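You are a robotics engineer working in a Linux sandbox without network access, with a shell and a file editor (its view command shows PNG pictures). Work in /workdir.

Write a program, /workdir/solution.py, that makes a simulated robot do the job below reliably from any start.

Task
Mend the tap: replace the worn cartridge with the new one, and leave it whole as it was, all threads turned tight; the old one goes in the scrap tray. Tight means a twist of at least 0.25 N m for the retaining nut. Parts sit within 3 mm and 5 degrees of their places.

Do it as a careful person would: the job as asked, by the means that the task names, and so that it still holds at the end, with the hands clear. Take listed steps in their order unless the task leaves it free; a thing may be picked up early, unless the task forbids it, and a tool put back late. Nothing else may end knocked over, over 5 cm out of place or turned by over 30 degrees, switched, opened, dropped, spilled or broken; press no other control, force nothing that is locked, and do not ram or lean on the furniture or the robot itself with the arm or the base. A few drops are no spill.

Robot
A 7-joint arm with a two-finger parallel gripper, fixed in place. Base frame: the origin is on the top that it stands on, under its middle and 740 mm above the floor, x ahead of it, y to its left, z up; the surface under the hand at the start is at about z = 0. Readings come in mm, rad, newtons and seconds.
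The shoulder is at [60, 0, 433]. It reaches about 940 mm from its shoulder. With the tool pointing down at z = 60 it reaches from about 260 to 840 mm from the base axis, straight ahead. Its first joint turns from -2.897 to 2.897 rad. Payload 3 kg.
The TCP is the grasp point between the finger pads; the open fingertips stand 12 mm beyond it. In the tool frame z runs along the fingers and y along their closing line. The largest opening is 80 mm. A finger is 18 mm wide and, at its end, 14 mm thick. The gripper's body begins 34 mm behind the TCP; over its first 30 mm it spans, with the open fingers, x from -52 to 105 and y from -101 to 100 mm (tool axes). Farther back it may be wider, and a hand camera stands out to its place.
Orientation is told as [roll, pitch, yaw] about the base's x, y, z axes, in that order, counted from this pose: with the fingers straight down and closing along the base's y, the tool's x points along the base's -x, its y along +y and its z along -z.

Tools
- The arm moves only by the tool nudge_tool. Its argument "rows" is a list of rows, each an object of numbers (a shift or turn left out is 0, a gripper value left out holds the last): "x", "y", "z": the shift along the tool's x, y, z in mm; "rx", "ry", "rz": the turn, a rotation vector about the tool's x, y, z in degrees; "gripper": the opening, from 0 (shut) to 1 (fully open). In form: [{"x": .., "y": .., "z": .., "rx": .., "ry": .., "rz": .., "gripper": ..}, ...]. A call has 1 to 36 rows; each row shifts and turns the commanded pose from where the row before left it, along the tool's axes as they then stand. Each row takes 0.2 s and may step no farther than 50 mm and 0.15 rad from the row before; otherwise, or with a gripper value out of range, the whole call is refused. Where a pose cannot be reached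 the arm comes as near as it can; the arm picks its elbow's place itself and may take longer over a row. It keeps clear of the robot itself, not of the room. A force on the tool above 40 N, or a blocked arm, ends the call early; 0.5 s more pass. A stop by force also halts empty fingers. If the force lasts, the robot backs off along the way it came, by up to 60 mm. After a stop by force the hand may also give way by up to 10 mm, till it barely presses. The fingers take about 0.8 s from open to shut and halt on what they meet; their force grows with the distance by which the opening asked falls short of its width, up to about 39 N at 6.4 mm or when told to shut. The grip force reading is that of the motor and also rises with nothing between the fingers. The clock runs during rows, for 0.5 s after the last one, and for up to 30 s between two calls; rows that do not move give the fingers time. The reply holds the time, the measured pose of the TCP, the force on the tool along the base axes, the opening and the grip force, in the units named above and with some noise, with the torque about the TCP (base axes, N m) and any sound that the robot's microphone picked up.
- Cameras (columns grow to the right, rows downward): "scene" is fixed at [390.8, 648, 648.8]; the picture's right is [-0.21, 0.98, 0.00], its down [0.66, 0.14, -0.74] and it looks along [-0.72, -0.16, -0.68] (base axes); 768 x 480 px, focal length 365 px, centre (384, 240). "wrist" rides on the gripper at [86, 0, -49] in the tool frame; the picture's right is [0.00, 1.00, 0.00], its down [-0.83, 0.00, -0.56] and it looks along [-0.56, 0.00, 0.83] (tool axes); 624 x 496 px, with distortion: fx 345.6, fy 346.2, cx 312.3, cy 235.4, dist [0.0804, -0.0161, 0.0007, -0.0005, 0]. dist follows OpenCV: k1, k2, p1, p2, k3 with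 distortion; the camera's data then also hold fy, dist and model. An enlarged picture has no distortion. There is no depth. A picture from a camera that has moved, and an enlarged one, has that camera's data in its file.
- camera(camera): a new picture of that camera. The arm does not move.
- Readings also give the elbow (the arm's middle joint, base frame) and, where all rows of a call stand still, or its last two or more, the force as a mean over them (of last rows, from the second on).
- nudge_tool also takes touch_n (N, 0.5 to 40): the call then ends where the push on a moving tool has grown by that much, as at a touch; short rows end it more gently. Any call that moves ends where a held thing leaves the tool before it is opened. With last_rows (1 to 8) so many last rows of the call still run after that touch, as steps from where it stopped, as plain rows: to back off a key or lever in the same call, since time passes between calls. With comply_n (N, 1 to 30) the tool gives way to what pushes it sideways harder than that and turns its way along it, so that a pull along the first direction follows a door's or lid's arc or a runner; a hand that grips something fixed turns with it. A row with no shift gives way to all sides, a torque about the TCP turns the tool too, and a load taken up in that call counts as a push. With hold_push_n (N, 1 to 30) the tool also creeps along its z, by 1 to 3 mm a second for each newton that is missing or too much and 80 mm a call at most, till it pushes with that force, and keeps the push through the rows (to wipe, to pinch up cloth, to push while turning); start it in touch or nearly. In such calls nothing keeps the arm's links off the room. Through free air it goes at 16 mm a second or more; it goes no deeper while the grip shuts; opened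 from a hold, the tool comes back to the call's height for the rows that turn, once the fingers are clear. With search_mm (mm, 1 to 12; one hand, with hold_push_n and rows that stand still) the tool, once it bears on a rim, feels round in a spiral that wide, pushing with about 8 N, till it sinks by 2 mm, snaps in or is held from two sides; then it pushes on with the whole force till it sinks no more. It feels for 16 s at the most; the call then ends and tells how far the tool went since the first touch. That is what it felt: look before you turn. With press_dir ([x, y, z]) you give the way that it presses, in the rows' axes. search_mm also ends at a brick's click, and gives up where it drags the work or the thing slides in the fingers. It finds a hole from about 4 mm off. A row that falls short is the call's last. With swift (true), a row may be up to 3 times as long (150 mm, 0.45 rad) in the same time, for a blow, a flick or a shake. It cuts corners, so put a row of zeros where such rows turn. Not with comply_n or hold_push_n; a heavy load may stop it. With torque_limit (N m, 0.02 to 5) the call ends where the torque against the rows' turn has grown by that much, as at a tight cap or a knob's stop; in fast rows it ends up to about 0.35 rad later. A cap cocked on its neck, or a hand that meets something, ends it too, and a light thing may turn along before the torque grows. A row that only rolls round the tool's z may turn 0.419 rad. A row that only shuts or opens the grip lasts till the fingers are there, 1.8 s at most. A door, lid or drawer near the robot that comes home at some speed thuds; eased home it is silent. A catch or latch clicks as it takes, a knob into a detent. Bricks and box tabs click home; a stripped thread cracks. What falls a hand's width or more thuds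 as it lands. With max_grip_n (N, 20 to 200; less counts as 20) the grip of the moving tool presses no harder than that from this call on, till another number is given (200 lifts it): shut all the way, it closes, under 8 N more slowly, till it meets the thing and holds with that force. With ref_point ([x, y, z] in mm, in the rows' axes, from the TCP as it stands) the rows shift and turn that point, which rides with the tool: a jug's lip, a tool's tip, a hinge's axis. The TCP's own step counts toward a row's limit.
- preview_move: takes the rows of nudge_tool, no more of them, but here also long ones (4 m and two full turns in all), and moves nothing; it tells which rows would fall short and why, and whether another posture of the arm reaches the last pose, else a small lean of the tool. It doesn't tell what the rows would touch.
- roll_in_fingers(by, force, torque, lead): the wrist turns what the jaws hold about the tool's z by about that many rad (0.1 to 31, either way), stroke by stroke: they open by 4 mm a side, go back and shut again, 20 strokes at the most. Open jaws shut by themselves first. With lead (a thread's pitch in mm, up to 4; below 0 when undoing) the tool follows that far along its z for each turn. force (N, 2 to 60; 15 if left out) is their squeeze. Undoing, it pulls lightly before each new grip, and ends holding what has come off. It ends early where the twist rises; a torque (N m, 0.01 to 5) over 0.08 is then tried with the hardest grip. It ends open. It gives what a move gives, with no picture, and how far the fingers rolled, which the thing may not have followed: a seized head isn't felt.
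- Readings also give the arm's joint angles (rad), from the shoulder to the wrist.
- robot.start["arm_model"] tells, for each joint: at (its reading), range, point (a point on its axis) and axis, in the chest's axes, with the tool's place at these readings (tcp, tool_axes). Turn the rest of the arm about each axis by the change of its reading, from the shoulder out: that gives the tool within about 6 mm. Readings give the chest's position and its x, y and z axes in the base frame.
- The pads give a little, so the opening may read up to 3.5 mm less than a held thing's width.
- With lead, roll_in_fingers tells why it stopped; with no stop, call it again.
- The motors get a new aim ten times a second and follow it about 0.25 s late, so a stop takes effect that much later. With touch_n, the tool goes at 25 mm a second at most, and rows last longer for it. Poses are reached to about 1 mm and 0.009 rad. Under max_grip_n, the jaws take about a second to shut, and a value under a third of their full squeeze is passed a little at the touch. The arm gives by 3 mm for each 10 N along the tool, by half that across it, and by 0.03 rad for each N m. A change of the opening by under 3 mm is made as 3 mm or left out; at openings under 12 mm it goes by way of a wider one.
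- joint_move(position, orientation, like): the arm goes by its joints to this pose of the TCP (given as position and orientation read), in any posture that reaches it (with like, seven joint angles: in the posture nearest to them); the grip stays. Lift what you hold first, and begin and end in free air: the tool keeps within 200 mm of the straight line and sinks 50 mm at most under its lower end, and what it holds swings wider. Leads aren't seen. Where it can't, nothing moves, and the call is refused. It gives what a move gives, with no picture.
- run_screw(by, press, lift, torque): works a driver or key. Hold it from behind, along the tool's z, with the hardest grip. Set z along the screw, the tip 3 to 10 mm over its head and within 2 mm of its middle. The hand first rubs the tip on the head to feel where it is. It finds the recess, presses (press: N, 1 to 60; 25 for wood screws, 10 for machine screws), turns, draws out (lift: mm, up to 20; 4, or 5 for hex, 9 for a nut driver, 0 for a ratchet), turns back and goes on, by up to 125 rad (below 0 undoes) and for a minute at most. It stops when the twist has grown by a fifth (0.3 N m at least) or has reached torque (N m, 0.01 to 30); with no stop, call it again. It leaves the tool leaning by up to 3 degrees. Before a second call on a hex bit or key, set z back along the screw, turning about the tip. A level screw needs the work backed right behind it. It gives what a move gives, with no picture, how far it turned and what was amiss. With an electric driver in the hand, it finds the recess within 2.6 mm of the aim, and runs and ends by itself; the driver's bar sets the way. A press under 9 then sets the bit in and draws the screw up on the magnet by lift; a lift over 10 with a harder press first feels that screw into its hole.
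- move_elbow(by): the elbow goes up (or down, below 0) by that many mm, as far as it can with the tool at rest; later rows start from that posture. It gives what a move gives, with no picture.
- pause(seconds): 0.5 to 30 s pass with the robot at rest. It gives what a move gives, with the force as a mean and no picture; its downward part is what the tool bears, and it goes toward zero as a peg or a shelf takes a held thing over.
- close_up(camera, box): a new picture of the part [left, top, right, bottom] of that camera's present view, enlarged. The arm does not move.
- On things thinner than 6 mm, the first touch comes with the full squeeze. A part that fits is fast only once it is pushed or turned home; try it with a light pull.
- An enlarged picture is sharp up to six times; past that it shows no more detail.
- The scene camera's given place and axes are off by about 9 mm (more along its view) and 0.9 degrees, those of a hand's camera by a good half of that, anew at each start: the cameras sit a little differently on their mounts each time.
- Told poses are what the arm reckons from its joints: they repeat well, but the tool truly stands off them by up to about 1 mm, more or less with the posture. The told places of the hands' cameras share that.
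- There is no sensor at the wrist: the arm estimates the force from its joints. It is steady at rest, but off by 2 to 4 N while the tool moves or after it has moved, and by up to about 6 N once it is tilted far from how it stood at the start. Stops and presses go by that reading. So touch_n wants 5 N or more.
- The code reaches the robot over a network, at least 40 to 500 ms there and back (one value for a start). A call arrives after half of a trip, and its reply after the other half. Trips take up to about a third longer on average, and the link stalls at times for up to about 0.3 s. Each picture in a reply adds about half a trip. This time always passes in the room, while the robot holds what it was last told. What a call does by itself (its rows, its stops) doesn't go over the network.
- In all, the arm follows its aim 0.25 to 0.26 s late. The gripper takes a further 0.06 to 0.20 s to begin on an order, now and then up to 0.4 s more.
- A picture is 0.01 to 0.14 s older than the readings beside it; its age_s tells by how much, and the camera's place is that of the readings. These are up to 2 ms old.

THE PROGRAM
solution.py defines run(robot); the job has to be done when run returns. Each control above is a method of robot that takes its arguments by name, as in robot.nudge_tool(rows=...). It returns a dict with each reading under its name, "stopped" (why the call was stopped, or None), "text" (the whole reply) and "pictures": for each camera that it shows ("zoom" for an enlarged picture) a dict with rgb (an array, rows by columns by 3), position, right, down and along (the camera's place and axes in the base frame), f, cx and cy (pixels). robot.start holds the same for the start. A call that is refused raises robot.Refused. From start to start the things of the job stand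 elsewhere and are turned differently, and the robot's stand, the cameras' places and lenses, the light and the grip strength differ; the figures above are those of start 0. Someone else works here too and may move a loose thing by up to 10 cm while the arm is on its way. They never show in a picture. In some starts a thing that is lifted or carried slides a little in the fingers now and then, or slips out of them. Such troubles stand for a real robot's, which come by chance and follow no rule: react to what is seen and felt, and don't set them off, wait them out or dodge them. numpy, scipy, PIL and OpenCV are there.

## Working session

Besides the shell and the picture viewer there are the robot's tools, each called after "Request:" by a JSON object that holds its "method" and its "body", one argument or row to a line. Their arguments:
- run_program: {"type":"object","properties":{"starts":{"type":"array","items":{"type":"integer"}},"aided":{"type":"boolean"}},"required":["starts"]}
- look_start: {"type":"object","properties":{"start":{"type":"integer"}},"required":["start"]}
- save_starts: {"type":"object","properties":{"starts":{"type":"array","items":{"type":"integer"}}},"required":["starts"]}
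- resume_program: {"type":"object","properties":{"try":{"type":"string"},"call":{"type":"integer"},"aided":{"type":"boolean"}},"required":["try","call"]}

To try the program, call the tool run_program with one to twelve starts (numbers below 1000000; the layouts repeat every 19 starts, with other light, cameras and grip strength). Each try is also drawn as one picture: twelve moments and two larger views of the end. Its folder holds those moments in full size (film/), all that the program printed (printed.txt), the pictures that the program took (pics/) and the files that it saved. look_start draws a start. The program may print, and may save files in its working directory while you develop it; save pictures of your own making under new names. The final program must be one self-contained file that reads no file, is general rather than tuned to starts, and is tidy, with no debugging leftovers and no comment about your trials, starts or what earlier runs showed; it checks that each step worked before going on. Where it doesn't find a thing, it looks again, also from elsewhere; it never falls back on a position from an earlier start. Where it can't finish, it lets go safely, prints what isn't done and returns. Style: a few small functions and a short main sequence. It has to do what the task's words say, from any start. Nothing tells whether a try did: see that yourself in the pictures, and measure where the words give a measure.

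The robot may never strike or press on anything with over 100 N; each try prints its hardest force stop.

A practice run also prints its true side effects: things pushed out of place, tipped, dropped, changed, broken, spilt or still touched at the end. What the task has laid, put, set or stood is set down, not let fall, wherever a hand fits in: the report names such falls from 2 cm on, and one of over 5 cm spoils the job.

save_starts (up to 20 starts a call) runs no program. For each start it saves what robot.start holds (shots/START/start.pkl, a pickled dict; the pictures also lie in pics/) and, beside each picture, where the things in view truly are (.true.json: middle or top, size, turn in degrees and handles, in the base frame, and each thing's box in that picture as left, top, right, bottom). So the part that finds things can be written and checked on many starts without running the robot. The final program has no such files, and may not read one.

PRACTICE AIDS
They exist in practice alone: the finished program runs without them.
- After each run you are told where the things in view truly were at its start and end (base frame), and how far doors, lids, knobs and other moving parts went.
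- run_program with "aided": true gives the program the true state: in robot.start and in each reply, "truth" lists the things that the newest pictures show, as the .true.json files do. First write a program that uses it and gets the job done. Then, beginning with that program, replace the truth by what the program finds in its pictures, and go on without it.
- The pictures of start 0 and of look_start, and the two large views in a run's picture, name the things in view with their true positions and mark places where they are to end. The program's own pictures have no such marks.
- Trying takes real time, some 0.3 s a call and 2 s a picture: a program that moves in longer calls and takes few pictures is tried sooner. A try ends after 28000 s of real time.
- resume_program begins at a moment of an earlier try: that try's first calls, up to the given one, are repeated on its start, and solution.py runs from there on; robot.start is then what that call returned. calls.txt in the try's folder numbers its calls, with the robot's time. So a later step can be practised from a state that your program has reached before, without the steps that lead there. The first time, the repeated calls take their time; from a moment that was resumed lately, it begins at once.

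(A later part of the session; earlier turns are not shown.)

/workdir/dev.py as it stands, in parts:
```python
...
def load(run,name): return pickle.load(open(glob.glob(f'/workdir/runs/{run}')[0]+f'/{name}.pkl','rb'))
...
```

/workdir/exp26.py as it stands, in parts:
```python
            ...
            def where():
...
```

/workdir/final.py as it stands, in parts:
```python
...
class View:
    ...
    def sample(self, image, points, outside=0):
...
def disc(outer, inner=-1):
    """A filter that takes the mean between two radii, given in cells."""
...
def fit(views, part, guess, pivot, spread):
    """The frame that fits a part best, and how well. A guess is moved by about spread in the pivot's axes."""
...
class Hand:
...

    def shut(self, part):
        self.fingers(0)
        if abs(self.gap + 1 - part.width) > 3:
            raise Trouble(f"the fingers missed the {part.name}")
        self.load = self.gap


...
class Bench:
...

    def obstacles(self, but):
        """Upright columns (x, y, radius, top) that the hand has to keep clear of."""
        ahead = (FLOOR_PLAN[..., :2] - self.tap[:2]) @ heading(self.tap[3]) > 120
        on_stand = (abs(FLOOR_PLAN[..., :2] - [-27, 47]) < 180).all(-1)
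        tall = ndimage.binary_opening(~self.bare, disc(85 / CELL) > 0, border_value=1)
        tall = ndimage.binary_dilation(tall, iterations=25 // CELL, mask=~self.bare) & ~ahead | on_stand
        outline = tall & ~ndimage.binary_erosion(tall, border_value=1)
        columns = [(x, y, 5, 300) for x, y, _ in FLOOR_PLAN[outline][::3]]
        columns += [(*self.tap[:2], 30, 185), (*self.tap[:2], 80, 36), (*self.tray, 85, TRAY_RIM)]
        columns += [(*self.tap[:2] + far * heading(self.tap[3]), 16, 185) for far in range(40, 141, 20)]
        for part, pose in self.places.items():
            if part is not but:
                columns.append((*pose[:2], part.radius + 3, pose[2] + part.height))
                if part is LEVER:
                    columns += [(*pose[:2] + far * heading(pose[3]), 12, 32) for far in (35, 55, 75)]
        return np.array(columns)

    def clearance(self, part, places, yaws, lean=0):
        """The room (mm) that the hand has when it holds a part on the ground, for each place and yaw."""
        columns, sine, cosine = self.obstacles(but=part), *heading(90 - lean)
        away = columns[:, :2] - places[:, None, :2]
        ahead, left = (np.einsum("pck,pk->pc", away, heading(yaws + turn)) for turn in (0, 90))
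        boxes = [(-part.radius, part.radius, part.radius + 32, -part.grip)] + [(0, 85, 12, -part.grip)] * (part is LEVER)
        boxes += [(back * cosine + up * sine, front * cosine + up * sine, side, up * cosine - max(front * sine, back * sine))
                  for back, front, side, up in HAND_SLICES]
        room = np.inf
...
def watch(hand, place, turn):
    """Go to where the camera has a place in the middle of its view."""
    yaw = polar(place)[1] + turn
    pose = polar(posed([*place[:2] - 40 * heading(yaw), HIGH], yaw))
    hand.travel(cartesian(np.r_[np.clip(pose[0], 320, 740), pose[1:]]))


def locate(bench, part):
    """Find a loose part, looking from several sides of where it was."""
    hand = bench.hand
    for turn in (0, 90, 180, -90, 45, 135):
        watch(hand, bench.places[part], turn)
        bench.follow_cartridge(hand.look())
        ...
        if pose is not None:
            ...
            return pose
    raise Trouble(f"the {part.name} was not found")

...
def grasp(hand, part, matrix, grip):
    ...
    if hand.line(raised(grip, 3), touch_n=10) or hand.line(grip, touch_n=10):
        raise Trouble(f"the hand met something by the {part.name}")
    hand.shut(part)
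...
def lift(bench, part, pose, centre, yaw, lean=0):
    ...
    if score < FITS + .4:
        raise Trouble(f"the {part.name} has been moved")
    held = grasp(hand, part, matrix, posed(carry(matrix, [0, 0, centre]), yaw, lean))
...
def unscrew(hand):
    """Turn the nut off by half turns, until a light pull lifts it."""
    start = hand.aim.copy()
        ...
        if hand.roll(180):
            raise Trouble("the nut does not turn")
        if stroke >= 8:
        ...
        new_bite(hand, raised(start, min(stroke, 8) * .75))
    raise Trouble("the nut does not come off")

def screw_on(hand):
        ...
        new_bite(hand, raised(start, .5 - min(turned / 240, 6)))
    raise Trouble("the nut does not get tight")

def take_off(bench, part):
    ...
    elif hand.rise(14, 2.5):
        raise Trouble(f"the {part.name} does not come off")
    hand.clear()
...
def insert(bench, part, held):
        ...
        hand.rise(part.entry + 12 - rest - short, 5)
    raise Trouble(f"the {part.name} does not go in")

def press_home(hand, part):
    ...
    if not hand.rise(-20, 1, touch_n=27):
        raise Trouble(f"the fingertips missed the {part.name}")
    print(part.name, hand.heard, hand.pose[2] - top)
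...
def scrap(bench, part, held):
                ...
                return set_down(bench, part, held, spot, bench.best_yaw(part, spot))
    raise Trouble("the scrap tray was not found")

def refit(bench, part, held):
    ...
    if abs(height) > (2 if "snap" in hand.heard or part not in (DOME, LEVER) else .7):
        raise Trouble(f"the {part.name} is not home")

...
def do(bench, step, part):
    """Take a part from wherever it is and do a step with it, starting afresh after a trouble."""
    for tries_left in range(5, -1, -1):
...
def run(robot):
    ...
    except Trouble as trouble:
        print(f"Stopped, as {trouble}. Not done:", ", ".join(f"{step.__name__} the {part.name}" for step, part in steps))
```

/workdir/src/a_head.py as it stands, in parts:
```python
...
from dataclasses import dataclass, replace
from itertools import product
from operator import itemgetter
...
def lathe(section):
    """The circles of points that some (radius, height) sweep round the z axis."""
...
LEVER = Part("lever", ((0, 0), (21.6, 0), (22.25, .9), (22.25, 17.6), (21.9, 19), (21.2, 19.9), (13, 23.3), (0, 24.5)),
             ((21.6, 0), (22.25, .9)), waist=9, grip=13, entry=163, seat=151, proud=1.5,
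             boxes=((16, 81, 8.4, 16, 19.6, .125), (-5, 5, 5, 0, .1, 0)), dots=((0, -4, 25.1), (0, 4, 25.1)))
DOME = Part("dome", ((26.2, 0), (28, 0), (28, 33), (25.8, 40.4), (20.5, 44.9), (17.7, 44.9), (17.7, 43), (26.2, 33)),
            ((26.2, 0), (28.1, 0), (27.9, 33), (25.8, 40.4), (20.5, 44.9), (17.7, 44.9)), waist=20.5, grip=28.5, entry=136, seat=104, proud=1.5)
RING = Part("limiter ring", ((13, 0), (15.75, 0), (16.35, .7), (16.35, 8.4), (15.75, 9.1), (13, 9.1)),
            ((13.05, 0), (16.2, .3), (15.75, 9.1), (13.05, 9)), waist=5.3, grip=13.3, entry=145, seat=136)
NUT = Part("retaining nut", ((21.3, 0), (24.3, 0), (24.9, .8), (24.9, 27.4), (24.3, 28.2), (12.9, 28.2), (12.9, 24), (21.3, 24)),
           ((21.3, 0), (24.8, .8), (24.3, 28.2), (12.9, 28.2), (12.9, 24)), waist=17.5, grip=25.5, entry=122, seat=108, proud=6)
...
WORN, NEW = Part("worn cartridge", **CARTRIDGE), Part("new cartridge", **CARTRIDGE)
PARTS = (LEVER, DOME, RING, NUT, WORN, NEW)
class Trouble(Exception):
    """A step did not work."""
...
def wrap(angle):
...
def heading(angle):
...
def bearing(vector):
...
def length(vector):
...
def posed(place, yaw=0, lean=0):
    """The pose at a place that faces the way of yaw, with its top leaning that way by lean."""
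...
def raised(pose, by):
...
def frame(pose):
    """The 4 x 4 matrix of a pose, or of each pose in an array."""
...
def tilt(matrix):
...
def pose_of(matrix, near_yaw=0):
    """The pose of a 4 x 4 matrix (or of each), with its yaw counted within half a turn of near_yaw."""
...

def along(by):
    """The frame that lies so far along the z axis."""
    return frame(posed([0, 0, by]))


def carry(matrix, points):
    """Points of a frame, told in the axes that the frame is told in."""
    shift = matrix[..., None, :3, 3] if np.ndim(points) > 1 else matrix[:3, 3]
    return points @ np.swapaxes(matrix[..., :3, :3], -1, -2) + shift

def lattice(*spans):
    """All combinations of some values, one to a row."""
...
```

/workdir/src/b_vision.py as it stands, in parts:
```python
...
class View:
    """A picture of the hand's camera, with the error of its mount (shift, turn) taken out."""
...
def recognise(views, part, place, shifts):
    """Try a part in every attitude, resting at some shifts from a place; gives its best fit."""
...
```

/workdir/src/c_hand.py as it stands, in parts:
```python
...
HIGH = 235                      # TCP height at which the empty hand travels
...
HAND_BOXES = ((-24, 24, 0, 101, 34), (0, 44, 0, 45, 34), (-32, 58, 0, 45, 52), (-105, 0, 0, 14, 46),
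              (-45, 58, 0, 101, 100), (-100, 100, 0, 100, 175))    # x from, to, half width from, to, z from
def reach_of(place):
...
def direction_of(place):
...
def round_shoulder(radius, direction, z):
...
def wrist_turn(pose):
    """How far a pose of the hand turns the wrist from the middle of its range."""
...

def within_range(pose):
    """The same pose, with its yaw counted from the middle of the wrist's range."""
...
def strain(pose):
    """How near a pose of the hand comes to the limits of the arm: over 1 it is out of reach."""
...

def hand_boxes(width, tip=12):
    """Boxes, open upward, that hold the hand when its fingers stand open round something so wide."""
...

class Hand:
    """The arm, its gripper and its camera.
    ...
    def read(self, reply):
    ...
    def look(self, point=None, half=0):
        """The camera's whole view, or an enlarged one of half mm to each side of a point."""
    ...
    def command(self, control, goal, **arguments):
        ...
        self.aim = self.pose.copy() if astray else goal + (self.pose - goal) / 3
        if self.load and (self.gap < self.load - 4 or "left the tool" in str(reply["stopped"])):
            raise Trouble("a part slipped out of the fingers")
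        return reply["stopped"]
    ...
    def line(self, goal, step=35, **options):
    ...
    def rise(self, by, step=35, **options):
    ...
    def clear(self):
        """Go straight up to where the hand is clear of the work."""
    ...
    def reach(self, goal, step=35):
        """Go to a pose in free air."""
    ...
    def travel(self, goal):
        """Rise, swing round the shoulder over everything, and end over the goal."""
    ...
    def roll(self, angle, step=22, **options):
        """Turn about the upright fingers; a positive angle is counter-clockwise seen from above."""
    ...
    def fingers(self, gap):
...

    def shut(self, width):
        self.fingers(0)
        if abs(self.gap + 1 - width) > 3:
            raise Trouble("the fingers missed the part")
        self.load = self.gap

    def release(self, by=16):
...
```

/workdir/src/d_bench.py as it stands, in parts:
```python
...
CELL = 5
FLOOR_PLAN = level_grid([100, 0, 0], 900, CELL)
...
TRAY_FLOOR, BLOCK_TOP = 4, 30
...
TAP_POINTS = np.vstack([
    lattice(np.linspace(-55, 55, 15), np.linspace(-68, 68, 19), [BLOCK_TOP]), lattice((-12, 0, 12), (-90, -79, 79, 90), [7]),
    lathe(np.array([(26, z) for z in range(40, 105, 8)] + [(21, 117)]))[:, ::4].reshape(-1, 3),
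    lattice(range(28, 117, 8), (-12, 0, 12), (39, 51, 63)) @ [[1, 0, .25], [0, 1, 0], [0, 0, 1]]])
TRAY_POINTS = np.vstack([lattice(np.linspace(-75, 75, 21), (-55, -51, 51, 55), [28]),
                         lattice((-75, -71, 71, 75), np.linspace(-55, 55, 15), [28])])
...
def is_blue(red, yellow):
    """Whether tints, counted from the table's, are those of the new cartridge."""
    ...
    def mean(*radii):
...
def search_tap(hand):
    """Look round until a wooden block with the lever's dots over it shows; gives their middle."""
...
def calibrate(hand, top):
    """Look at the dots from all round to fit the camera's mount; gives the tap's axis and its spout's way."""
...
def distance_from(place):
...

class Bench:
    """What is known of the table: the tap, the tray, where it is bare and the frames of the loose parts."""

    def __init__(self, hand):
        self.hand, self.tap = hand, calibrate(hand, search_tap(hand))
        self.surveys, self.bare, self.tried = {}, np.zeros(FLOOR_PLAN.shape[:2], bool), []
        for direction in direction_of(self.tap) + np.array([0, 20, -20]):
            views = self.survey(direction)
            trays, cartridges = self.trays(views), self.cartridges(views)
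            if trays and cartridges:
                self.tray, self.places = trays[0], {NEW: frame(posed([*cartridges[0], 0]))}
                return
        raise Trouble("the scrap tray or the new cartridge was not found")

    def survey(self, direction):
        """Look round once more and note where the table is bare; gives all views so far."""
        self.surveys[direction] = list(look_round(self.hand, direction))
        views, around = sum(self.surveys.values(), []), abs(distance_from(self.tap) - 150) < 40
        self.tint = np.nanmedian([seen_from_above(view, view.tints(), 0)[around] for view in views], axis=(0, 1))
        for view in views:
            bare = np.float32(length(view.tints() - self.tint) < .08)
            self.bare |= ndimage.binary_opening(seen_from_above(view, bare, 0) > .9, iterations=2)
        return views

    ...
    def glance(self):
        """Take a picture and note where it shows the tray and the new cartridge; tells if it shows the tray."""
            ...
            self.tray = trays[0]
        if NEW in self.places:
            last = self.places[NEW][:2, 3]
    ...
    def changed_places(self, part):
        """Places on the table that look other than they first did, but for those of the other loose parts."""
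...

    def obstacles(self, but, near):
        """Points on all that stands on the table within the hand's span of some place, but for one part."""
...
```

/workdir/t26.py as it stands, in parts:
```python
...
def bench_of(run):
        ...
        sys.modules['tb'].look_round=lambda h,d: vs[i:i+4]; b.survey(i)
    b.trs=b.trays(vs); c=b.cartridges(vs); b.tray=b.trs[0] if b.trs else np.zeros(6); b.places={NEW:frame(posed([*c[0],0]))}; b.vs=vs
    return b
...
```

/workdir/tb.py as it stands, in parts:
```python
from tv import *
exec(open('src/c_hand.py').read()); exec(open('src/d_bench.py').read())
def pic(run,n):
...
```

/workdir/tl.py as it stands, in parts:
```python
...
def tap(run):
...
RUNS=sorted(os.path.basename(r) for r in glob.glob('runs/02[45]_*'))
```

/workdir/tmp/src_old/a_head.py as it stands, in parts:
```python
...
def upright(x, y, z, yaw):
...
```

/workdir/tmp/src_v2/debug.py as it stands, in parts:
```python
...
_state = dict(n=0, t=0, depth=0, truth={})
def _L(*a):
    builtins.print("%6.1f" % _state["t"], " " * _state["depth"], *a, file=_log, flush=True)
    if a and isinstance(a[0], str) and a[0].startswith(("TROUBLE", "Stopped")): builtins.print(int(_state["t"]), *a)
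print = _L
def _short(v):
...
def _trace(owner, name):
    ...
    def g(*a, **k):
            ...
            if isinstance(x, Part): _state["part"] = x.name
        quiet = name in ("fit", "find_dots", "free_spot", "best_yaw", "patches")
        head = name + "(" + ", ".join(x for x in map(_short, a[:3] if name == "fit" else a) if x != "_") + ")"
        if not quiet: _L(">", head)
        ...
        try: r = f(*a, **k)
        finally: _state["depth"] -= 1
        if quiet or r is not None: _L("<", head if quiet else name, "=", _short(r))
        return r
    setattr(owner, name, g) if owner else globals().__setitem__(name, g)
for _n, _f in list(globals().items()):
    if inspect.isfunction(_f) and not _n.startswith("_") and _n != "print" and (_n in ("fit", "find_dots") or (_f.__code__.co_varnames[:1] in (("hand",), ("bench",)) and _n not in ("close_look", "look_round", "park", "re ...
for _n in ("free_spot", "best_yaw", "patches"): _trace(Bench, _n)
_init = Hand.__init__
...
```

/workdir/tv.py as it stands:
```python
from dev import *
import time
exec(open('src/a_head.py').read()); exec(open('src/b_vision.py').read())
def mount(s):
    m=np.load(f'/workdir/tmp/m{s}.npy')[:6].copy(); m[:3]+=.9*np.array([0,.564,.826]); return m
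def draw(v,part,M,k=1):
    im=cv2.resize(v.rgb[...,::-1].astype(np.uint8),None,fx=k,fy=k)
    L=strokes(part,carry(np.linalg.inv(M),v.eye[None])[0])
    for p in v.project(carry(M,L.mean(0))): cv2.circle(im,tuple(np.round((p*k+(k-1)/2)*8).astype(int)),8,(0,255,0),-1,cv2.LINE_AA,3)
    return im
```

View /workdir/start0/pics/000_scene.png

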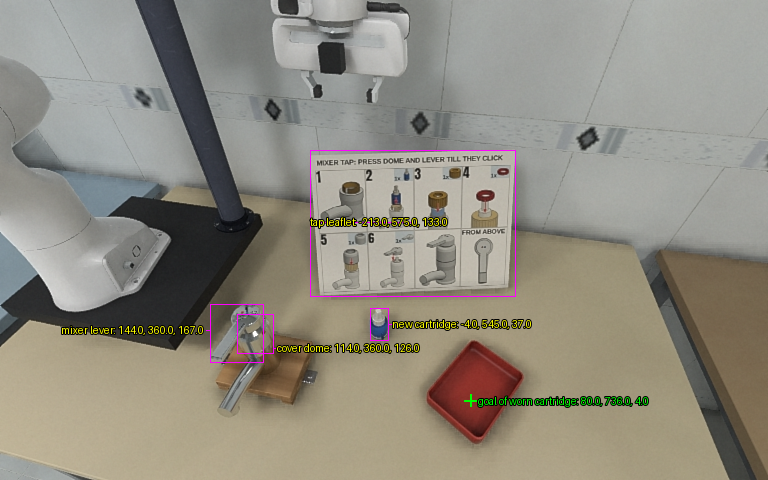

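```bash
cd /workdir; cp -r src tmp/src_v2b
python3 - <<'E'
import re
def sub(f,a,b,n=1):
    s=open(f).read(); assert s.count(a)>=1,(f,a); open(f,'w').write(s.replace(a,b) if n==0 else s.replace(a,b,n))
A,C,D='src/a_head.py','src/c_hand.py','src/d_bench.py'
sub(A,'from itertools import product','from itertools import islice, product')
sub(A,'waist=9, grip=13,','waist=7, grip=13,')
sub(A,'''def along(by):
    """The frame that lies so far along the z axis."""
    return frame(posed([0, 0, by]))
''','''def along(by):
    """The frame that lies so far along the z axis."""
    return frame(posed(np.multiply.outer(by, [0, 0, 1])))


def backed(pose, by):
    """A pose that is shifted along its own z axis."""
    return np.concatenate([pose[..., :3] + by * frame(pose)[..., :3, 2], pose[..., 3:]], -1)
''')
s=open(C).read()
a=s.index('def hand_boxes'); b=s.index('class Hand')
s=s[:a]+'''def hand_boxes(part):
    """Boxes, open upward, that hold the hand when its fingers stand open round a part."""
    inner = part.radius + 3
    return np.array(((-10, 10, inner, inner + 19, -12), (-11, 11, inner, inner + 28, 12)) + HAND_BOXES)


def room(points, frames, boxes):
    """How far some points stay outside the hand's boxes, for each of its frames."""
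    rooms = []
    for some in np.array_split(np.linalg.inv(frames), len(frames) // 100 + 1):
        x, y, z = np.float32(carry(some, points).T)
        rooms.append(np.min([np.max([back - x, x - front, inner - abs(y), abs(y) - outer, bottom - z], 0).min(0, initial=99)
                             for back, front, inner, outer, bottom in np.float32(boxes)], 0))
    return np.concatenate(rooms)


def lowest(frames, boxes):
    """The height that the ground may have under the fingertips, and under the hand's body with a margin."""
    corners = [lattice((back, front), (-outer, outer), [bottom - 5 * (bottom > 0)]) for back, front, _, outer, bottom in boxes]
    return carry(frames, np.vstack(corners))[..., 2].min(-1)


def ease(points, poses, boxes):
    """How well the hand gets to each of some poses, from above and then along its fingers; below 0 it does not."""
    ways = np.vstack([poses] + [raised(backed(poses, 60), by) for by in (0, 50, 140)])
    ways[:, 2] = np.minimum(ways[:, 2], HIGH + 40)
    near = points[length(points[:, :2] - poses[:, :2].mean(0)) < 300]
    spare = np.minimum(room(near, frame(ways), boxes) - 3, 80 * (1 - strain(ways)))
    return spare.reshape(4, -1).min(0, initial=20)


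'''+s[b:]
open(C,'w').write(s)
sub(C,'''def within_range(pose):''','''def facing(place, yaw):
    """The yaw nearest to this one that the wrist allows at a place."""
    turn = wrist_turn(posed(place[:3], yaw))
    return yaw - turn + np.clip(turn, -135, 135)


def within_range(pose):''')
sub(C,'''        if self.load and (self.gap < self.load - 4 or "left the tool" in str(reply["stopped"])):
''','''        if self.load and (self.gap < self.load - 4 or "left the tool" in str(reply["stopped"])):
''')
sub(C,'''    def shut(self, width):
        self.fingers(0)
        if abs(self.gap + 1 - width) > 3:
            raise Trouble("the fingers missed the part")
''','''    def shut(self, part):
        self.fingers(0)
        if abs(self.gap + 1 - 2 * part.radius) > 3:
            raise Trouble(f"the fingers missed the {part.name}")
''')
s=open(D).read()
a=s.index('class Bench')
s=s[:a]+'''class Bench:
    """What is known of the table: the poses of the tap and the tray, and where it is bare.

    places has the frame of each part where it was last known, lost the parts that have to be
    looked for, and tried the poses that the hand has gone to in the present step.
    """

    def __init__(self, hand):
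        self.hand, self.tap = hand, calibrate(hand, search_tap(hand))
        self.surveys, self.bare = {}, np.zeros(FLOOR_PLAN.shape[:2], bool)
        self.places, self.lost, self.tried = {part: self.home(part) for part in PARTS}, {NEW}, []
        for direction in direction_of(self.tap) + np.array([0, 20, -20]):
            views = self.survey(direction)
            trays, cartridges = self.trays(views), self.cartridges(views)
            if trays and cartridges:
                self.tray, self.places[NEW] = trays[0], frame(posed([*cartridges[0], 0]))
                return
        raise Trouble("the scrap tray or the new cartridge was not found")

    def home(self, part):
        return frame(raised(self.tap, part.seat))

'''+s[s.index('    def survey'):s.index('    def obstacles')].replace('if NEW in self.places:','if NEW in self.lost:')+'''    def obstacles(self, but):
        """Points on all that stands on the table, but for one part. What is large and not bare may be tall."""
        ahead = (FLOOR_PLAN[..., :2] - self.tap[:2]) @ heading(self.tap[3]) > 120
        tall = ndimage.binary_opening(~self.bare, disc(85 / CELL) > 0, border_value=1)
        tall = ndimage.binary_dilation(tall, iterations=25 // CELL, mask=~self.bare) & ~ahead
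        heights = ndimage.distance_transform_edt(tall) * CELL * 2.5
        heights[(abs(FLOOR_PLAN[..., :2] - [-27, 47]) < 180).all(-1)] = 110     # the robot's stand
        slopes = (FLOOR_PLAN + heights[..., None] * [0, 0, 1])[::2, ::2].reshape(-1, 3)
        fixed = [slopes[abs(slopes[:, 2] - 135) < 135], carry(frame(self.tap), TAP_POINTS), carry(frame(self.tray), TRAY_POINTS)]
        return np.vstack(fixed + [carry(matrix, part.skin[::3]) for part, matrix in self.places.items() if part is not but])

    def doubt(self, poses):
        """How often the hand has been near each of some poses in vain."""
        return sum((length(poses[:, :3] - tried[:3]) < 20) & (abs(wrap(poses - tried))[:, 3:] < [25, 12, 12]).all(1)
                   for tried in self.tried)

    def free_spots(self, part):
        """Places on the bare table near the tap, the best to carry a part to first."""
        border, far = ndimage.distance_transform_edt(self.bare) * CELL, distance_from(self.tap)
        usable = (border > part.radius + 12) & (far < 400) & (distance_from(self.tray) > 90)
        usable &= (FLOOR_PLAN[..., :2] % 15 == FLOOR_PLAN[0, 0, :2] % 15).all(-1)
        merit = .25 * np.minimum(border, 70) - .1 * far + .2 * np.minimum(distance_from(self.places[NEW][:3, 3]), 130)
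        way = (np.linspace(self.tap[:3], FLOOR_PLAN[usable], 12) - FLOOR_PLAN[0, 0])[..., :2] / CELL
        return FLOOR_PLAN[usable][np.argsort(-merit[usable] - 15 * self.bare[tuple(way.astype(int).T)].mean(1))]
'''
open(D,'w').write(s)
E
cat > src/e_job.py <<'E'


# ---------------------------------------------------------------- locating parts

FITS, SURE = 1.5, 2.3       # least agreement of a part where it is expected, and where it is searched for


def close_look(hand, part, matrix):
    return hand.look(carry(matrix, [0, 0, part.height / 2]), 55 if part is LEVER else 45)


def watch(hand, place, yaw, z=HIGH):
    """Go to where the camera has a place in the middle of its view."""
    yaw = facing(place, yaw)
    over = place[:2] - 40 * heading(yaw)
    hand.travel(posed(round_shoulder(np.clip(reach_of(over), 320, 740), direction_of(over), z), yaw))


def suspects(bench, part):
    """Places where a lost part may be, the likeliest first. The tap's own place stands for its top."""
    last = bench.places[part][:3, 3] * [1, 1, 0]
    yield last if length(last - bench.tap[:3]) > 45 else bench.tap[:3]
    yield from islice(bench.changed_places(part), 5)
    yield bench.tap[:3]
    yield from carry(frame(bench.tap), lathe(np.array([[62, 0]]))[0, :-1:9])
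    yield from carry(frame(bench.tray), lattice((-35, 35), (-20, 20), [0]))


def examine(bench, part, place):
    """Look at a place from three sides; gives the score and the frame of the part's best fit there."""
    on_tap, views = length(place - bench.tap[:3]) < 1, []
    yaw = direction_of(place) + 45 if on_tap else facing(place, bearing(bench.tap[:3] - place))
    for turn in (-70, 0, 70):
        watch(bench.hand, place, yaw + turn, HIGH + 30 * on_tap)
        bench.glance()
        views.append(bench.hand.look(place + [0, 0, part.seat + 25 if on_tap else 20], 60))
    span = range(-21, 22, 3) if on_tap else range(-39, 40, 3) if part is LEVER else range(-30, 31, 3)
    heights = range(part.seat - 5, 171, 5) if on_tap else (1, 9, BLOCK_TOP + 1)
    score, matrix = recognise(views, part, place, lattice(span, span, heights))
    tints = np.hstack([view.sample(view.tints(), carry(matrix, part.body)[None]) for view in views])[0] - bench.tint
    return score * ((is_blue(*tints.T).mean() > .25) == (part is NEW)), matrix


def settled(part, matrix):
    """A part's frame without the small errors that it cannot have at rest."""
    if part is RING and tilt(matrix) > 90:
        matrix = matrix @ frame(posed([0, 0, part.height], 0, 180))
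    if tilt(matrix) < 4:
        matrix = frame(posed(matrix[:3, 3], bearing(matrix[:2, 0])))
    errors = carry(matrix, part.skin)[:, 2].min() - np.array([0, TRAY_FLOOR, BLOCK_TOP])
    error = errors[abs(errors).argmin()]
    return along(-error) @ matrix if abs(error) < 3 else matrix


def locate(bench, part):
    """Search for a part until one fit is sure, or else take the best of all."""
    fits = [(0, None)]
    for place in suspects(bench, part):
        with suppress(Trouble):
            fits.append(examine(bench, part, place))
        if fits[-1][0] > SURE - .07 * (len(fits) - 2):
            break
    score, matrix = max(fits, key=itemgetter(0))
    if score < FITS:
        raise Trouble(f"the {part.name} was not found")
    bench.places[part] = settled(part, matrix)
    bench.lost.remove(part)


def height_over_seat(bench, part):
    """How far over its seat a part stands; infinite if it does not stand on the tap's axis."""
    matrix = bench.places[part]
    on_axis = length(matrix[:2, 3] - bench.tap[:2]) < 4 and tilt(matrix) < 7
    return matrix[2, 3] - part.seat if on_axis else np.inf


def check_home(bench, part, tolerance):
    home = bench.home(part)
    bench.hand.travel(over_tap(bench, HIGH))
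    score, bench.places[part] = fit([close_look(bench.hand, part, home)], part, home, home, [.4, .4, 4, 3 * part.keyed, 0, 0])
    if score < FITS - .3 or abs(height_over_seat(bench, part)) > tolerance:
        raise Trouble(f"the {part.name} is not home")


def find_tray(bench):
    for turn in (45, 135, -45, 0, 90, 180):
        watch(bench.hand, bench.tray, direction_of(bench.tray) + turn, 300)
        if bench.glance():
            return
    raise Trouble("the scrap tray was not found")


def in_tray(bench, part):
    middle = carry(np.linalg.inv(frame(bench.tray)) @ bench.places[part], [0, 0, part.height / 2])
    return (abs(middle) < [60, 40, 36]).all()


# ---------------------------------------------------------------- choosing grips and places

LEANS = np.arange(-30, 56)


def setting(part, held):
    """The best lean of the hand to set a held part down, and its cost: 0 if the part then stands upright."""
    hands = frame(posed([0, 0, 0], 0 * LEANS, LEANS))
    parts = hands @ held
    cost = np.min([abs(tilt(parts) - rest) * part.height / 18 + rest / 1.5 for rest in (0, 90, 180)], 0)
    cost += 100 * abs(parts[:, 2, 0]) * (part is LEVER) + abs(LEANS) / 50
    cost += 500 * (lowest(hands, hand_boxes(part)) < carry(parts, part.skin[::3])[..., 2].min(1) - 1)
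    return LEANS[cost.argmin()], cost.min()


def bringing(part, held, spot, yaws):
    """The hand's pose with some yaw (or with each) that brings a held part down on a spot."""
    poses = posed([0, 0, 0], yaws, setting(part, held)[0])
    parts = frame(poses) @ held
    poses[..., :3] = spot - parts[..., :3, 3]
    poses[..., 2] = spot[2] - carry(parts, part.skin)[..., 2].min(-1)
    return poses


def over_tap(bench, z, turn=45):
    return posed([*bench.tap[:2], z], direction_of(bench.tap) + turn)


def mounting_yaw(bench, part, held):
    """The hand's yaw when it puts a held part on the tap."""
    if part.keyed:
        return bench.tap[3] - bearing(held[:2, 0])
    return direction_of(bench.tap) + (135 if part is NUT else 45)


def fits_for_tap(bench, part, held):
    """Whether a part lies so in the hand that it can go on the tap; the camera has to see the lever's handle."""
    in_range = abs(wrist_turn(posed(bench.tap[:3], mounting_yaw(bench, part, held)))) < 141
    return in_range and tilt(held) < 12 and -2.5 < -held[2, 3] - part.grip < 7 and (part is not LEVER or held[0, 0] < -.6)


def choose_grip(bench, part):
    """The best pose of the hand to take a loose part by, in whichever way it lies."""
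    matrix, boxes, points = bench.places[part], hand_boxes(part), bench.obstacles(part)
    ground = carry(matrix, part.skin)[:, 2].min()
    turns, leans, backs = lattice(range(0, 360, 10), range(-180, 180, 10), (0, .5, 1, 1.5)).T
    grips = frame(posed([0, 0, part.waist], turns, leans)) @ along(backs * (part.grip - part.waist))
    grips = grips[(tilt(matrix @ grips) < 60) & (lowest(matrix @ grips, boxes) > ground)]
    grips = grips[room(part.skin, grips, boxes) > 0]
    if len(grips):
        poses, helds = pose_of(matrix @ grips), np.linalg.inv(grips)
        eases = ease(points[points[:, 2] > ground + 1.5], poses, boxes)
        merit = eases - 45 * bench.doubt(poses) - length(poses[:, 4:]) / 5 - 5 * part.keyed * helds[:, 0, 0]
        merit -= length(grips[:, :3, 3] - [0, 0, part.waist]) ** 2 / 10
        for index in np.flatnonzero(eases > 0):
            held = helds[index]
            merit[index] += (70 - 3 * tilt(held)) * fits_for_tap(bench, part, held) - setting(part, held)[1]
        if eases.max() > 0:
            return within_range(poses[np.where(eases > 0, merit, -np.inf).argmax()])
    raise Trouble(f"the hand cannot get at the {part.name}")


def laden_boxes(part, held):
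    (back, right, bottom), (front, left, _) = (bound(carry(held, part.skin), 0) for bound in (np.min, np.max))
    return np.vstack([hand_boxes(part), [back, front, 0, max(left, -right), bottom]])


def choose_spot(bench, part, spots):
    """The first of some spots, and a yaw, where the hand can set its part down and take it again with ease."""
    held, points, yaws, choices = bench.hand.held, bench.obstacles(part), np.arange(0, 360, 15), []
    poses, boxes = bringing(part, held, np.zeros(3), yaws), laden_boxes(part, held)
    ends = frame(poses) @ held
    lying = abs(tilt(ends[0]) - 90) < 45
    regrips = posed([0, 0, part.grip], bearing(-ends[:, :2, 2]) if lying else yaws, -30 * (tilt(ends[0]) > 45))
    for spot in spots:
        if all(length(spot[:2] - tried[:2]) > 40 for tried in bench.tried[-3:]):
            shift = np.r_[spot, 0, 0, 0]
            eases = np.minimum(ease(points, poses + shift, boxes), ease(points, regrips + shift, boxes) + 5)
            choices.append((eases.max() - len(choices) / 25, eases.max(), spot, yaws[eases.argmax()]))
            if max(choices, key=itemgetter(0))[0] > max(20 - len(choices) / 25, -len(choices) / 100):
                break
    usable = [choice for choice in choices if choice[1] > 0]
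    if not usable:
        raise Trouble(f"there is no room for the {part.name}")
    return max(usable, key=itemgetter(0))[2:]


# ---------------------------------------------------------------- taking and putting down

def hover(hand, part, matrix, grip):
    """Open the fingers and bring them before a grip, just clear of the part."""
    pose = backed(grip, carry(np.linalg.inv(frame(grip)) @ matrix, part.skin)[:, 2].max() + 25)
    hand.fingers(2 * part.radius + 16)
    hand.travel(pose)
    hand.reach(within_range(pose))


def grasp(hand, part, matrix, grip):
    """Go in round a part with this frame, and shut the fingers."""
    grip = within_range(grip)
    if hand.line(backed(grip, 3), touch_n=10):
        raise Trouble(f"the hand met something by the {part.name}")
    hand.line(grip, touch_n=10)
    hand.shut(part)
    hand.held = np.linalg.inv(hand.frame) @ matrix
    hand.held[1, 3] = 0
    hand.high = 180 + part.grip if tilt(hand.frame) + tilt(matrix) < 10 else HIGH


def measure(hand, part):
    """See how the held part lies in the fingers now; tells whether the picture shows it."""
    view = close_look(hand, part, hand.frame @ hand.held)
    for swing in (0, 15, -15, 30, -30):
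        guess = hand.frame @ frame(posed([0, 0, 0], 0, swing)) @ hand.held
        score, matrix = fit([view], part, guess, hand.frame, [3, .5, 7, 6 * part.keyed, .5, 5])
        if score > FITS + abs(swing) / 50:
            hand.held = np.linalg.inv(hand.frame) @ matrix
            return True
    return False


def draw_back(hand, **options):
    """Go back along the fingers, then up; tells whether something held the hand back."""
    stopped = hand.aim[2] < hand.high - 3 and hand.line(backed(hand.aim, min(60, hand.high - hand.aim[2])), 15, **options)
    if not stopped:
        hand.clear()
    return stopped


def let_go(hand):
    hand.release()
    draw_back(hand)


def pick_up(bench, part):
    """Lift a loose part, if it still is where it was last seen."""
    hand, matrix, grip = bench.hand, bench.places[part], choose_grip(bench, part)
    bench.tried.append(grip)
    hover(hand, part, matrix, grip)
    score, seen = fit([close_look(hand, part, matrix)], part, matrix, frame(posed(matrix[:3, 3])), [3, 3, 0, 4 * part.keyed, 0, 0])
    if score < FITS + .2:
        bench.tried.pop()
        raise Trouble(f"the {part.name} has been moved")
    grasp(hand, part, seen, pose_of(seen @ np.linalg.inv(matrix) @ frame(grip)))
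    if draw_back(hand):
        raise Trouble(f"the {part.name} is caught")


def set_down(bench, part, spots, tolerance=3):
    """Set the held part down on one of some spots, if it meets the ground there within a tolerance."""
    hand = bench.hand
    hand.clear()
    measure(hand, part)
    spot, yaw = choose_spot(bench, part, spots)
    hand.travel(bringing(part, hand.held, spot, yaw))
    bench.glance()
    measure(hand, part)
    goal = within_range(bringing(part, hand.held, spot, yaw))
    bench.tried.append(goal)
    if ease(bench.obstacles(part), goal[None], laden_boxes(part, hand.held))[0] < -4:
        raise Trouble(f"something has come in the way of the {part.name}")
    hand.reach(raised(goal, 80))
    touched = hand.line(raised(goal, 9), touch_n=8) or hand.line(raised(goal, -6 - tolerance), 1.2, touch_n=5)
    if not touched or hand.pose[2] - goal[2] > tolerance + tilt(hand.frame) / 10:
        raise Trouble(f"the {part.name} did not meet the ground where it should")
    bench.places[part] = settled(part, hand.frame @ hand.held)
    if tilt(bench.places[part]) > 0 or tolerance > 3:
        bench.lost.add(part)
    let_go(hand)


def park(bench, part, tolerance=3):
    set_down(bench, part, bench.free_spots(part), tolerance)


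# ---------------------------------------------------------------- working on the tap

def bite(bench, height, turn):
    """Take a new grip on the nut, which stands so high over its seat."""
    hand, pose = bench.hand, over_tap(bench, NUT.seat + NUT.grip + height, turn)
    hand.release(12)
    hand.roll(pose[3] - hand.aim[3])
    hand.line(pose)
    hand.shut(NUT)


def unscrew(bench, height):
    """Turn the nut off by half turns, until a light pull lifts it."""
    hand = bench.hand
    for _ in range(15):
        if hand.roll(180):
            raise Trouble("the nut does not turn")
        height = min(height + .75, NUT.proud)
        if height > NUT.proud - .7:
            top = hand.aim.copy()
            if not hand.rise(8, 1, touch_n=8):
                return
            hand.line(top)
        bite(bench, height, -45)
    raise Trouble("the nut does not come off")


def screw_on(bench):
    """Turn the nut down by half turns, until it twice running stands against a twist of 0.4 N m."""
    hand, turned, stood = bench.hand, 0, False
    for _ in range(16):
        bite(bench, max(NUT.proud - turned / 240, 0) + .5, 135)
        before = hand.pose[3]
        stopped = hand.roll(-180, 22 if turned < 1100 else 4, torque_limit=.4)
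        turned += before - hand.pose[3]
        if stood and stopped and before - hand.pose[3] < 30:
            return
        stood = stopped
    raise Trouble("the nut does not get tight")


def take_off(bench, part):
    hand, matrix = bench.hand, bench.places[part]
    grip = over_tap(bench, matrix[2, 3] + part.grip, -45 if part is NUT else 45)
    if part is LEVER:
        grip[3] = facing(grip, bearing(-matrix[:2, 0]))
    hover(hand, part, matrix, grip)
    grasp(hand, part, matrix, grip)
    if part is NUT:
        unscrew(bench, height_over_seat(bench, part))
    elif hand.rise(14, 2.5):
        raise Trouble(f"the {part.name} does not come off")
    hand.clear()


def insert(bench, part):
    """Lower the held part into its fit on the tap; where it meets a rim, try a little turned or to the side."""
    hand, rest = bench.hand, part.seat + part.proud

    def pose_at(x, y, z, turn=0):
        yaw = mounting_yaw(bench, part, hand.held) + turn * part.keyed
        return within_range(bringing(part, hand.held, bench.tap[:3] + [x, y, z], yaw))

    def check_grip():
        if not (measure(hand, part) and fits_for_tap(bench, part, hand.held)):
            raise Trouble(f"the {part.name} does not lie right in the fingers")

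    check_grip()
    hand.travel(pose_at(0, 0, 180))
    check_grip()
    hand.reach(pose_at(0, 0, 175))
    for x, y, turn in ((0, 0, 0), (0, 0, -2), (0, 0, 2), (1, 0, 0), (-1, 0, 0), (0, 1, 0), (0, -1, 0), (0, 0, -4), (0, 0, 4)):
        hand.line(pose_at(x, y, part.entry + 12, turn), touch_n=8)
        check_grip()
        hand.line(pose_at(x, y, part.entry + 7, turn), 2.5, touch_n=8)
        hand.line(pose_at(x, y, part.entry + 3, turn), 2, touch_n=8)
        hand.line(pose_at(x, y, rest - 5, turn), 1.3, touch_n=7)
        short = (hand.frame @ hand.held)[2, 3] - rest
        if short < 2.5:
            return
        hand.rise(part.entry + 12 - rest - short, 5)
    raise Trouble(f"the {part.name} does not go in")


def press_home(hand, part):
    """Press the dome or the lever down with the fingertips; tells whether it clicked."""
    hand.rise(part.seat + part.height + 26 - hand.aim[2])
    hand.fingers(30 if part is DOME else 0)
    hand.rise(-8)
    if not hand.rise(-20, 1, touch_n=27):
        raise Trouble(f"the fingertips missed the {part.name}")
    return "snap" in hand.heard


# ---------------------------------------------------------------- the job

def scrap(bench, part):
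    """Stand the held part in the scrap tray."""
    find_tray(bench)
    set_down(bench, part, carry(frame(bench.tray), lattice((0, -25, 25), (0, -10, 10), [TRAY_FLOOR])))
    find_tray(bench)
    if not in_tray(bench, part):
        raise Trouble("the scrap tray has been moved")


def refit(bench, part):
    """Put the held part back on the tap, make it fast and see that it is home."""
    bench.hand.heard = ""
    insert(bench, part)
    if part is NUT:
        screw_on(bench)
    bench.places[part] = bench.home(part)
    bench.hand.release()
    silent = part in (DOME, LEVER) and not press_home(bench.hand, part)
    check_home(bench, part, .7 if silent else 2)


def recover(bench, part):
    """Empty the hand after a trouble: a part that it still holds is set down, unless it is fast on the tap."""
    hand = bench.hand
    for tolerance in (3, 3, 10, 60, 60):
        if hand.load:
            hand.load = None
            hand.fingers(0)
            hand.load = hand.gap if hand.gap > 4 else None
            bench.places[part] = frame(posed([*hand.pose[:2], 0]))
        with suppress(Trouble):
            if hand.load and not draw_back(hand, touch_n=14):
                return park(bench, part, tolerance)
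            break
    bench.lost.add(part)
    let_go(hand)


def do(bench, step, part):
    """Take a part from wherever it is and do a step with it, starting afresh after a trouble."""
    bench.tried.clear()
    for _ in range(9):
        if part in bench.lost:
            locate(bench, part)
        try:
            (take_off if height_over_seat(bench, part) < 10 else pick_up)(bench, part)
            return step(bench, part)
        except Trouble as error:
            trouble = error
            print(f"Trying again, as {trouble}.")
            recover(bench, part)
    if not (step is scrap and in_tray(bench, part)):
        raise trouble


def run(robot):
    steps = [(park, LEVER), (park, DOME), (park, RING), (park, NUT), (scrap, WORN),
             (refit, NEW), (refit, NUT), (refit, RING), (refit, DOME), (refit, LEVER)]
    try:
        bench = Bench(Hand(robot))
        while steps:
            do(bench, *steps[0])
            del steps[0]
        bench.hand.rise(80)
    except Trouble as trouble:
        print(f"Stopped, as {trouble}. Not done:", ", ".join(f"{step.__name__} the {part.name}" for step, part in steps))
E
python3 - <<'E'
f='/workdir/src/debug.py'; s=open(f).read()
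s=s.replace('("TROUBLE", "Stopped")','("Trying", "Stopped", "INJECT")')
s=s.replace('quiet = name in ("fit", "find_dots", "free_spot", "best_yaw", "patches")','quiet = name in ("fit", "find_dots", "recognise", "choose_grip", "choose_spot", "glance", "measure", "settled")\n        if name == "fit" and _state.get("rec"): return f(*a, **k)\n        if name == "recognise": _state["rec"] = 1\n        t0 = time.process_time()')
s=s.replace('a[:3] if name == "fit" else a)','a[:3] if name in ("fit", "recognise") else a)')
s=s.replace('finally: _state["depth"] -= 1','finally:\n            _state["depth"] -= 1\n            if name == "recognise": _state["rec"] = 0')
s=s.replace('_L("<", head if quiet else name, "=", _short(r))','_L("<", head if quiet else name, "=", _short(r), *([_short(_state["hand"].held)] if name == "measure" else [_short(a[0].tray)] if name == "glance" else []), *(["cpu %.0f" % (time.process_time() - t0)] if quiet and time.process_time() - t0 > 2 else []))')
s=s.replace('_n in ("fit", "find_dots") or','_n in ("fit", "find_dots", "recognise", "settled") or')
s=s.replace('("close_look", "look_round", "park", "refit", "scrap")','("close_look", "look_round", "park", "refit", "scrap", "suspects", "over_tap", "mounting_yaw", "fits_for_tap", "height_over_seat", "in_tray")')
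s=s.replace('for _n in ("free_spot", "best_yaw", "patches")','for _n in ("glance",)')
open(f,'w').write(s)
E
./build.sh; python3 -m pyflakes final.py 2>&1 | head
```

```text
1196 final.py
python3.13: No module named pyflakes
```

```bash
cd /workdir; export OMP_NUM_THREADS=1
cat > tb.py <<'E'
from tv import *
for f in ('c_hand','d_bench','e_job'): exec(open(f'src/{f}.py').read())
def pic(run,n):
    P=pickle.load(open(f'/workdir/runs/{run}/p{n}.pkl','rb')); P['rgb']=cv2.imdecode(P['rgb'],1)
    H=np.eye(4); H[:3,:3]=Rotation.from_euler('xyz',P['ori']).as_matrix(); H[:3,3]=P['tcp']; P['H']=H
    return View(P,P['mount'])
def pics(run,where=None):
    import re
    for n in sorted(int(re.findall(r'p(\d+)\.pkl',f)[0]) for f in glob.glob(f'/workdir/runs/{run}/p*.pkl')):
        v=pic(run,n)
        if where is None or where in v.picture['stack']: yield n,v
BYNAME={p.name:p for p in PARTS}
def true(v,name=None):
    T=[t for t in v.picture['truth'] or [] if (name or v.picture['part']) in t['name'] and 'centre' in t]
    return T[0] if T else None
E
sed -i "s/b.places={NEW:frame(posed(\[\*c\[0\],0\]))}/b.places={p:b.home(p) for p in PARTS}; b.places[NEW]=frame(posed([*c[0],0])); b.lost={NEW}/" t26.py
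cat > t27.py <<'E'
from t26 import *
R=RUNS+sorted(os.path.basename(r) for r in glob.glob('runs/026*'))
def nominal(run):
    b=bench_of(run); out=[]; t0=time.time()
    for part in (LEVER,DOME,RING,NUT):
        yaw=facing(b.tap,b.tap[3]+180) if part is LEVER else direction_of(b.tap)+45
        b.hand.held=np.linalg.inv(frame(posed([*b.tap[:2],part.seat+part.grip],yaw)))@b.home(part)
        spot,yaw=choose_spot(b,part,b.free_spots(part)); b.places[part]=frame(bringing(part,b.hand.held,spot,yaw))@b.hand.held
        out.append('%d/%d'%(length(spot-b.tap[:3]),wrist_turn(posed(spot,yaw))))
    b.hand.held=along(-WORN.grip); spot,yaw=choose_spot(b,WORN,carry(frame(b.tray), lattice((0, -25, 25), (0, -10, 10), [TRAY_FLOOR])))
    b.places[WORN]=frame(posed(spot)); out.append('tray r%d lean%d'%(reach_of(spot),0))
    for part in (NEW,NUT,RING,DOME,LEVER):
        g=choose_grip(b,part); h=np.linalg.inv(frame(g))@b.places[part]
        out.append('%s %d t%d f%d'%(part.name[-4:],fits_for_tap(b,part,h),tilt(h),bearing(-h[:2,0])*part.keyed)+(' r%d'%reach_of(g) if part is NEW else '')); b.places[part]=b.home(part)
    return run[4:]+' '+' | '.join(out)+' %.0fs'%(time.time()-t0)
def safe(run):
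    try: return nominal(run)
    except Trouble as e: return run+' '+str(e)
if __name__=='__main__':
    from multiprocessing import Pool
    with Pool(2) as p: print('\n'.join(p.map(safe,R,1)))
E
time python3 t27.py 2>&1 | tail -40
```

```text
start19 175/87 | 133/2 | 171/112 | 185/68 | tray r726 lean0 | idge 1 t0 f0 r542 |  nut 1 t0 f0 | ring 1 t0 f0 | dome 1 t0 f0 | ever 1 t0 f0 10s
start21 144/-98 | 169/33 | 165/-73 | 167/-38 | tray r536 lean0 | idge 1 t0 f50 r627 |  nut 1 t0 f0 | ring 1 t0 f0 | dome 1 t0 f0 | ever 1 t0 f0 8s
start20 176/15 | 134/12 | 165/-89 | 165/-84 | tray r610 lean0 | idge 1 t0 f0 r751 |  nut 1 t0 f0 | ring 1 t0 f0 | dome 1 t0 f0 | ever 1 t0 f0 9s
start22 154/80 | 166/-81 | 192/-32 | 159/18 | tray r483 lean0 | idge 1 t0 f0 r325 |  nut 1 t0 f0 | ring 1 t0 f0 | dome 1 t0 f0 | ever 1 t0 f0 5s
start23 167/35 | 137/-99 | 158/-78 | 177/5 | tray r478 lean0 | idge 1 t0 f49 r617 |  nut 1 t0 f0 | ring 1 t0 f0 | dome 1 t0 f0 | ever 1 t0 f0 7s
start24 139/-107 | 155/7 | 170/-68 | 153/-49 | tray r560 lean0 | idge 1 t0 f49 r649 |  nut 1 t0 f0 | ring 1 t0 f0 | dome 1 t0 f0 | ever 1 t0 f0 8s
start25 201/54 | 137/77 | 165/-15 | 181/15 | tray r507 lean0 | idge 1 t0 f20 r462 |  nut 1 t0 f0 | ring 1 t0 f0 | dome 1 t0 f0 | ever 1 t0 f0 16s
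start27 167/13 | 136/38 | 176/42 | 202/-55 | tray r495 lean0 | idge 1 t0 f50 r579 |  nut 1 t0 f0 | ring 1 t0 f0 | dome 1 t0 f0 | ever 1 t0 f0 9s
start29 167/34 | 164/-58 | 171/18 | 172/-12 | tray r577 lean0 | idge 1 t0 f-59 r512 |  nut 1 t0 f0 | ring 1 t0 f0 | dome 1 t0 f0 | ever 1 t0 f0 10s
start30 163/23 | 170/-11 | 194/28 | 151/-20 | tray r590 lean0 | idge 1 t0 f0 r743 |  nut 1 t0 f0 | ring 1 t0 f0 | dome 1 t0 f0 | ever 1 t0 f0 11s
start31 159/108 | 158/-82 | 180/26 | 195/-34 | tray r448 lean0 | idge 1 t0 f9 r642 |  nut 1 t0 f0 | ring 1 t0 f0 | dome 1 t0 f0 | ever 1 t0 f0 15s
start32 175/35 | 169/1 | 127/46 | 127/-1 | tray r612 lean0 | idge 0 t30 f-33 r793 |  nut 1 t0 f0 | ring 1 t0 f0 | dome 1 t0 f0 | ever 1 t0 f0 13s
start33 167/22 | 184/-22 | 163/-9 | 147/-29 | tray r531 lean0 | idge 1 t0 f29 r508 |  nut 1 t0 f0 | ring 1 t0 f0 | dome 1 t0 f0 | ever 1 t0 f0 16s
start34 136/18 | 160/-100 | 187/34 | 176/-85 | tray r463 lean0 | idge 1 t0 f-19 r360 |  nut 1 t0 f0 | ring 1 t0 f0 | dome 1 t0 f0 | ever 1 t0 f-30 9s
start1 173/0 | 146/11 | 160/101 | 166/-84 | tray r608 lean0 | idge 1 t0 f0 r754 |  nut 1 t0 f0 | ring 1 t0 f0 | dome 1 t0 f0 | ever 1 t0 f0 9s
start10 166/34 | 172/-12 | 162/-43 | 173/78 | tray r581 lean0 | idge 1 t0 f-59 r514 |  nut 1 t0 f0 | ring 1 t0 f0 | dome 1 t0 f0 | ever 1 t0 f0 9s
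start12 158/108 | 162/24 | 183/26 | 183/-31 | tray r448 lean0 | idge 1 t0 f9 r647 |  nut 1 t0 f0 | ring 1 t0 f0 | dome 1 t0 f0 | ever 1 t0 f0 13s
start14 168/22 | 169/-9 | 153/-77 | 175/-8 | tray r534 lean0 | idge 1 t0 f29 r508 |  nut 1 t0 f0 | ring 1 t0 f0 | dome 1 t0 f0 | ever 1 t0 f0 11s
start15 136/48 | 161/-84 | 187/35 | 177/-55 | tray r465 lean0 | idge 1 t0 f-19 r360 |  nut 1 t0 f0 | ring 1 t0 f0 | dome 1 t0 f0 | ever 1 t0 f-20 7s
start17 176/19 | 143/-103 | 170/-86 | 182/-97 | tray r512 lean0 | idge 1 t0 f-49 r523 |  nut 1 t0 f0 | ring 1 t0 f0 | dome 1 t0 f0 | ever 1 t0 f0 15s
start2 144/-98 | 169/33 | 172/21 | 173/15 | tray r535 lean0 | idge 1 t0 f100 r627 |  nut 1 t0 f0 | ring 1 t0 f0 | dome 1 t0 f0 | ever 1 t0 f0 7s
start4 167/35 | 151/92 | 167/-80 | 165/3 | tray r477 lean0 | idge 1 t0 f39 r617 |  nut 1 t0 f0 | ring 1 t0 f0 | dome 1 t0 f0 | ever 1 t0 f0 6s
start5 140/-107 | 177/10 | 169/-68 | 153/-49 | tray r562 lean0 | idge 1 t0 f50 r653 |  nut 1 t0 f0 | ring 1 t0 f0 | dome 1 t0 f0 | ever 1 t0 f0 8s
start6 176/-90 | 132/65 | 180/30 | 199/22 | tray r510 lean0 | idge 1 t0 f20 r465 |  nut 1 t0 f0 | ring 1 t0 f0 | dome 1 t0 f0 | ever 1 t0 f0 15s
start7 168/35 | 166/2 | 244/-64 | 272/48 | tray r485 lean0 | idge 1 t0 f9 r312 |  nut 1 t0 f0 | ring 1 t0 f0 | dome 1 t0 f0 | ever 1 t0 f0 15s
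start8 168/13 | 150/-8 | 173/28 | 225/51 | tray r496 lean0 | idge 1 t0 f49 r580 |  nut 1 t0 f0 | ring 1 t0 f0 | dome 1 t0 f0 | ever 1 t0 f0 9s
real	2m22.081s
user	4m37.408s
sys	0m0.584s
```

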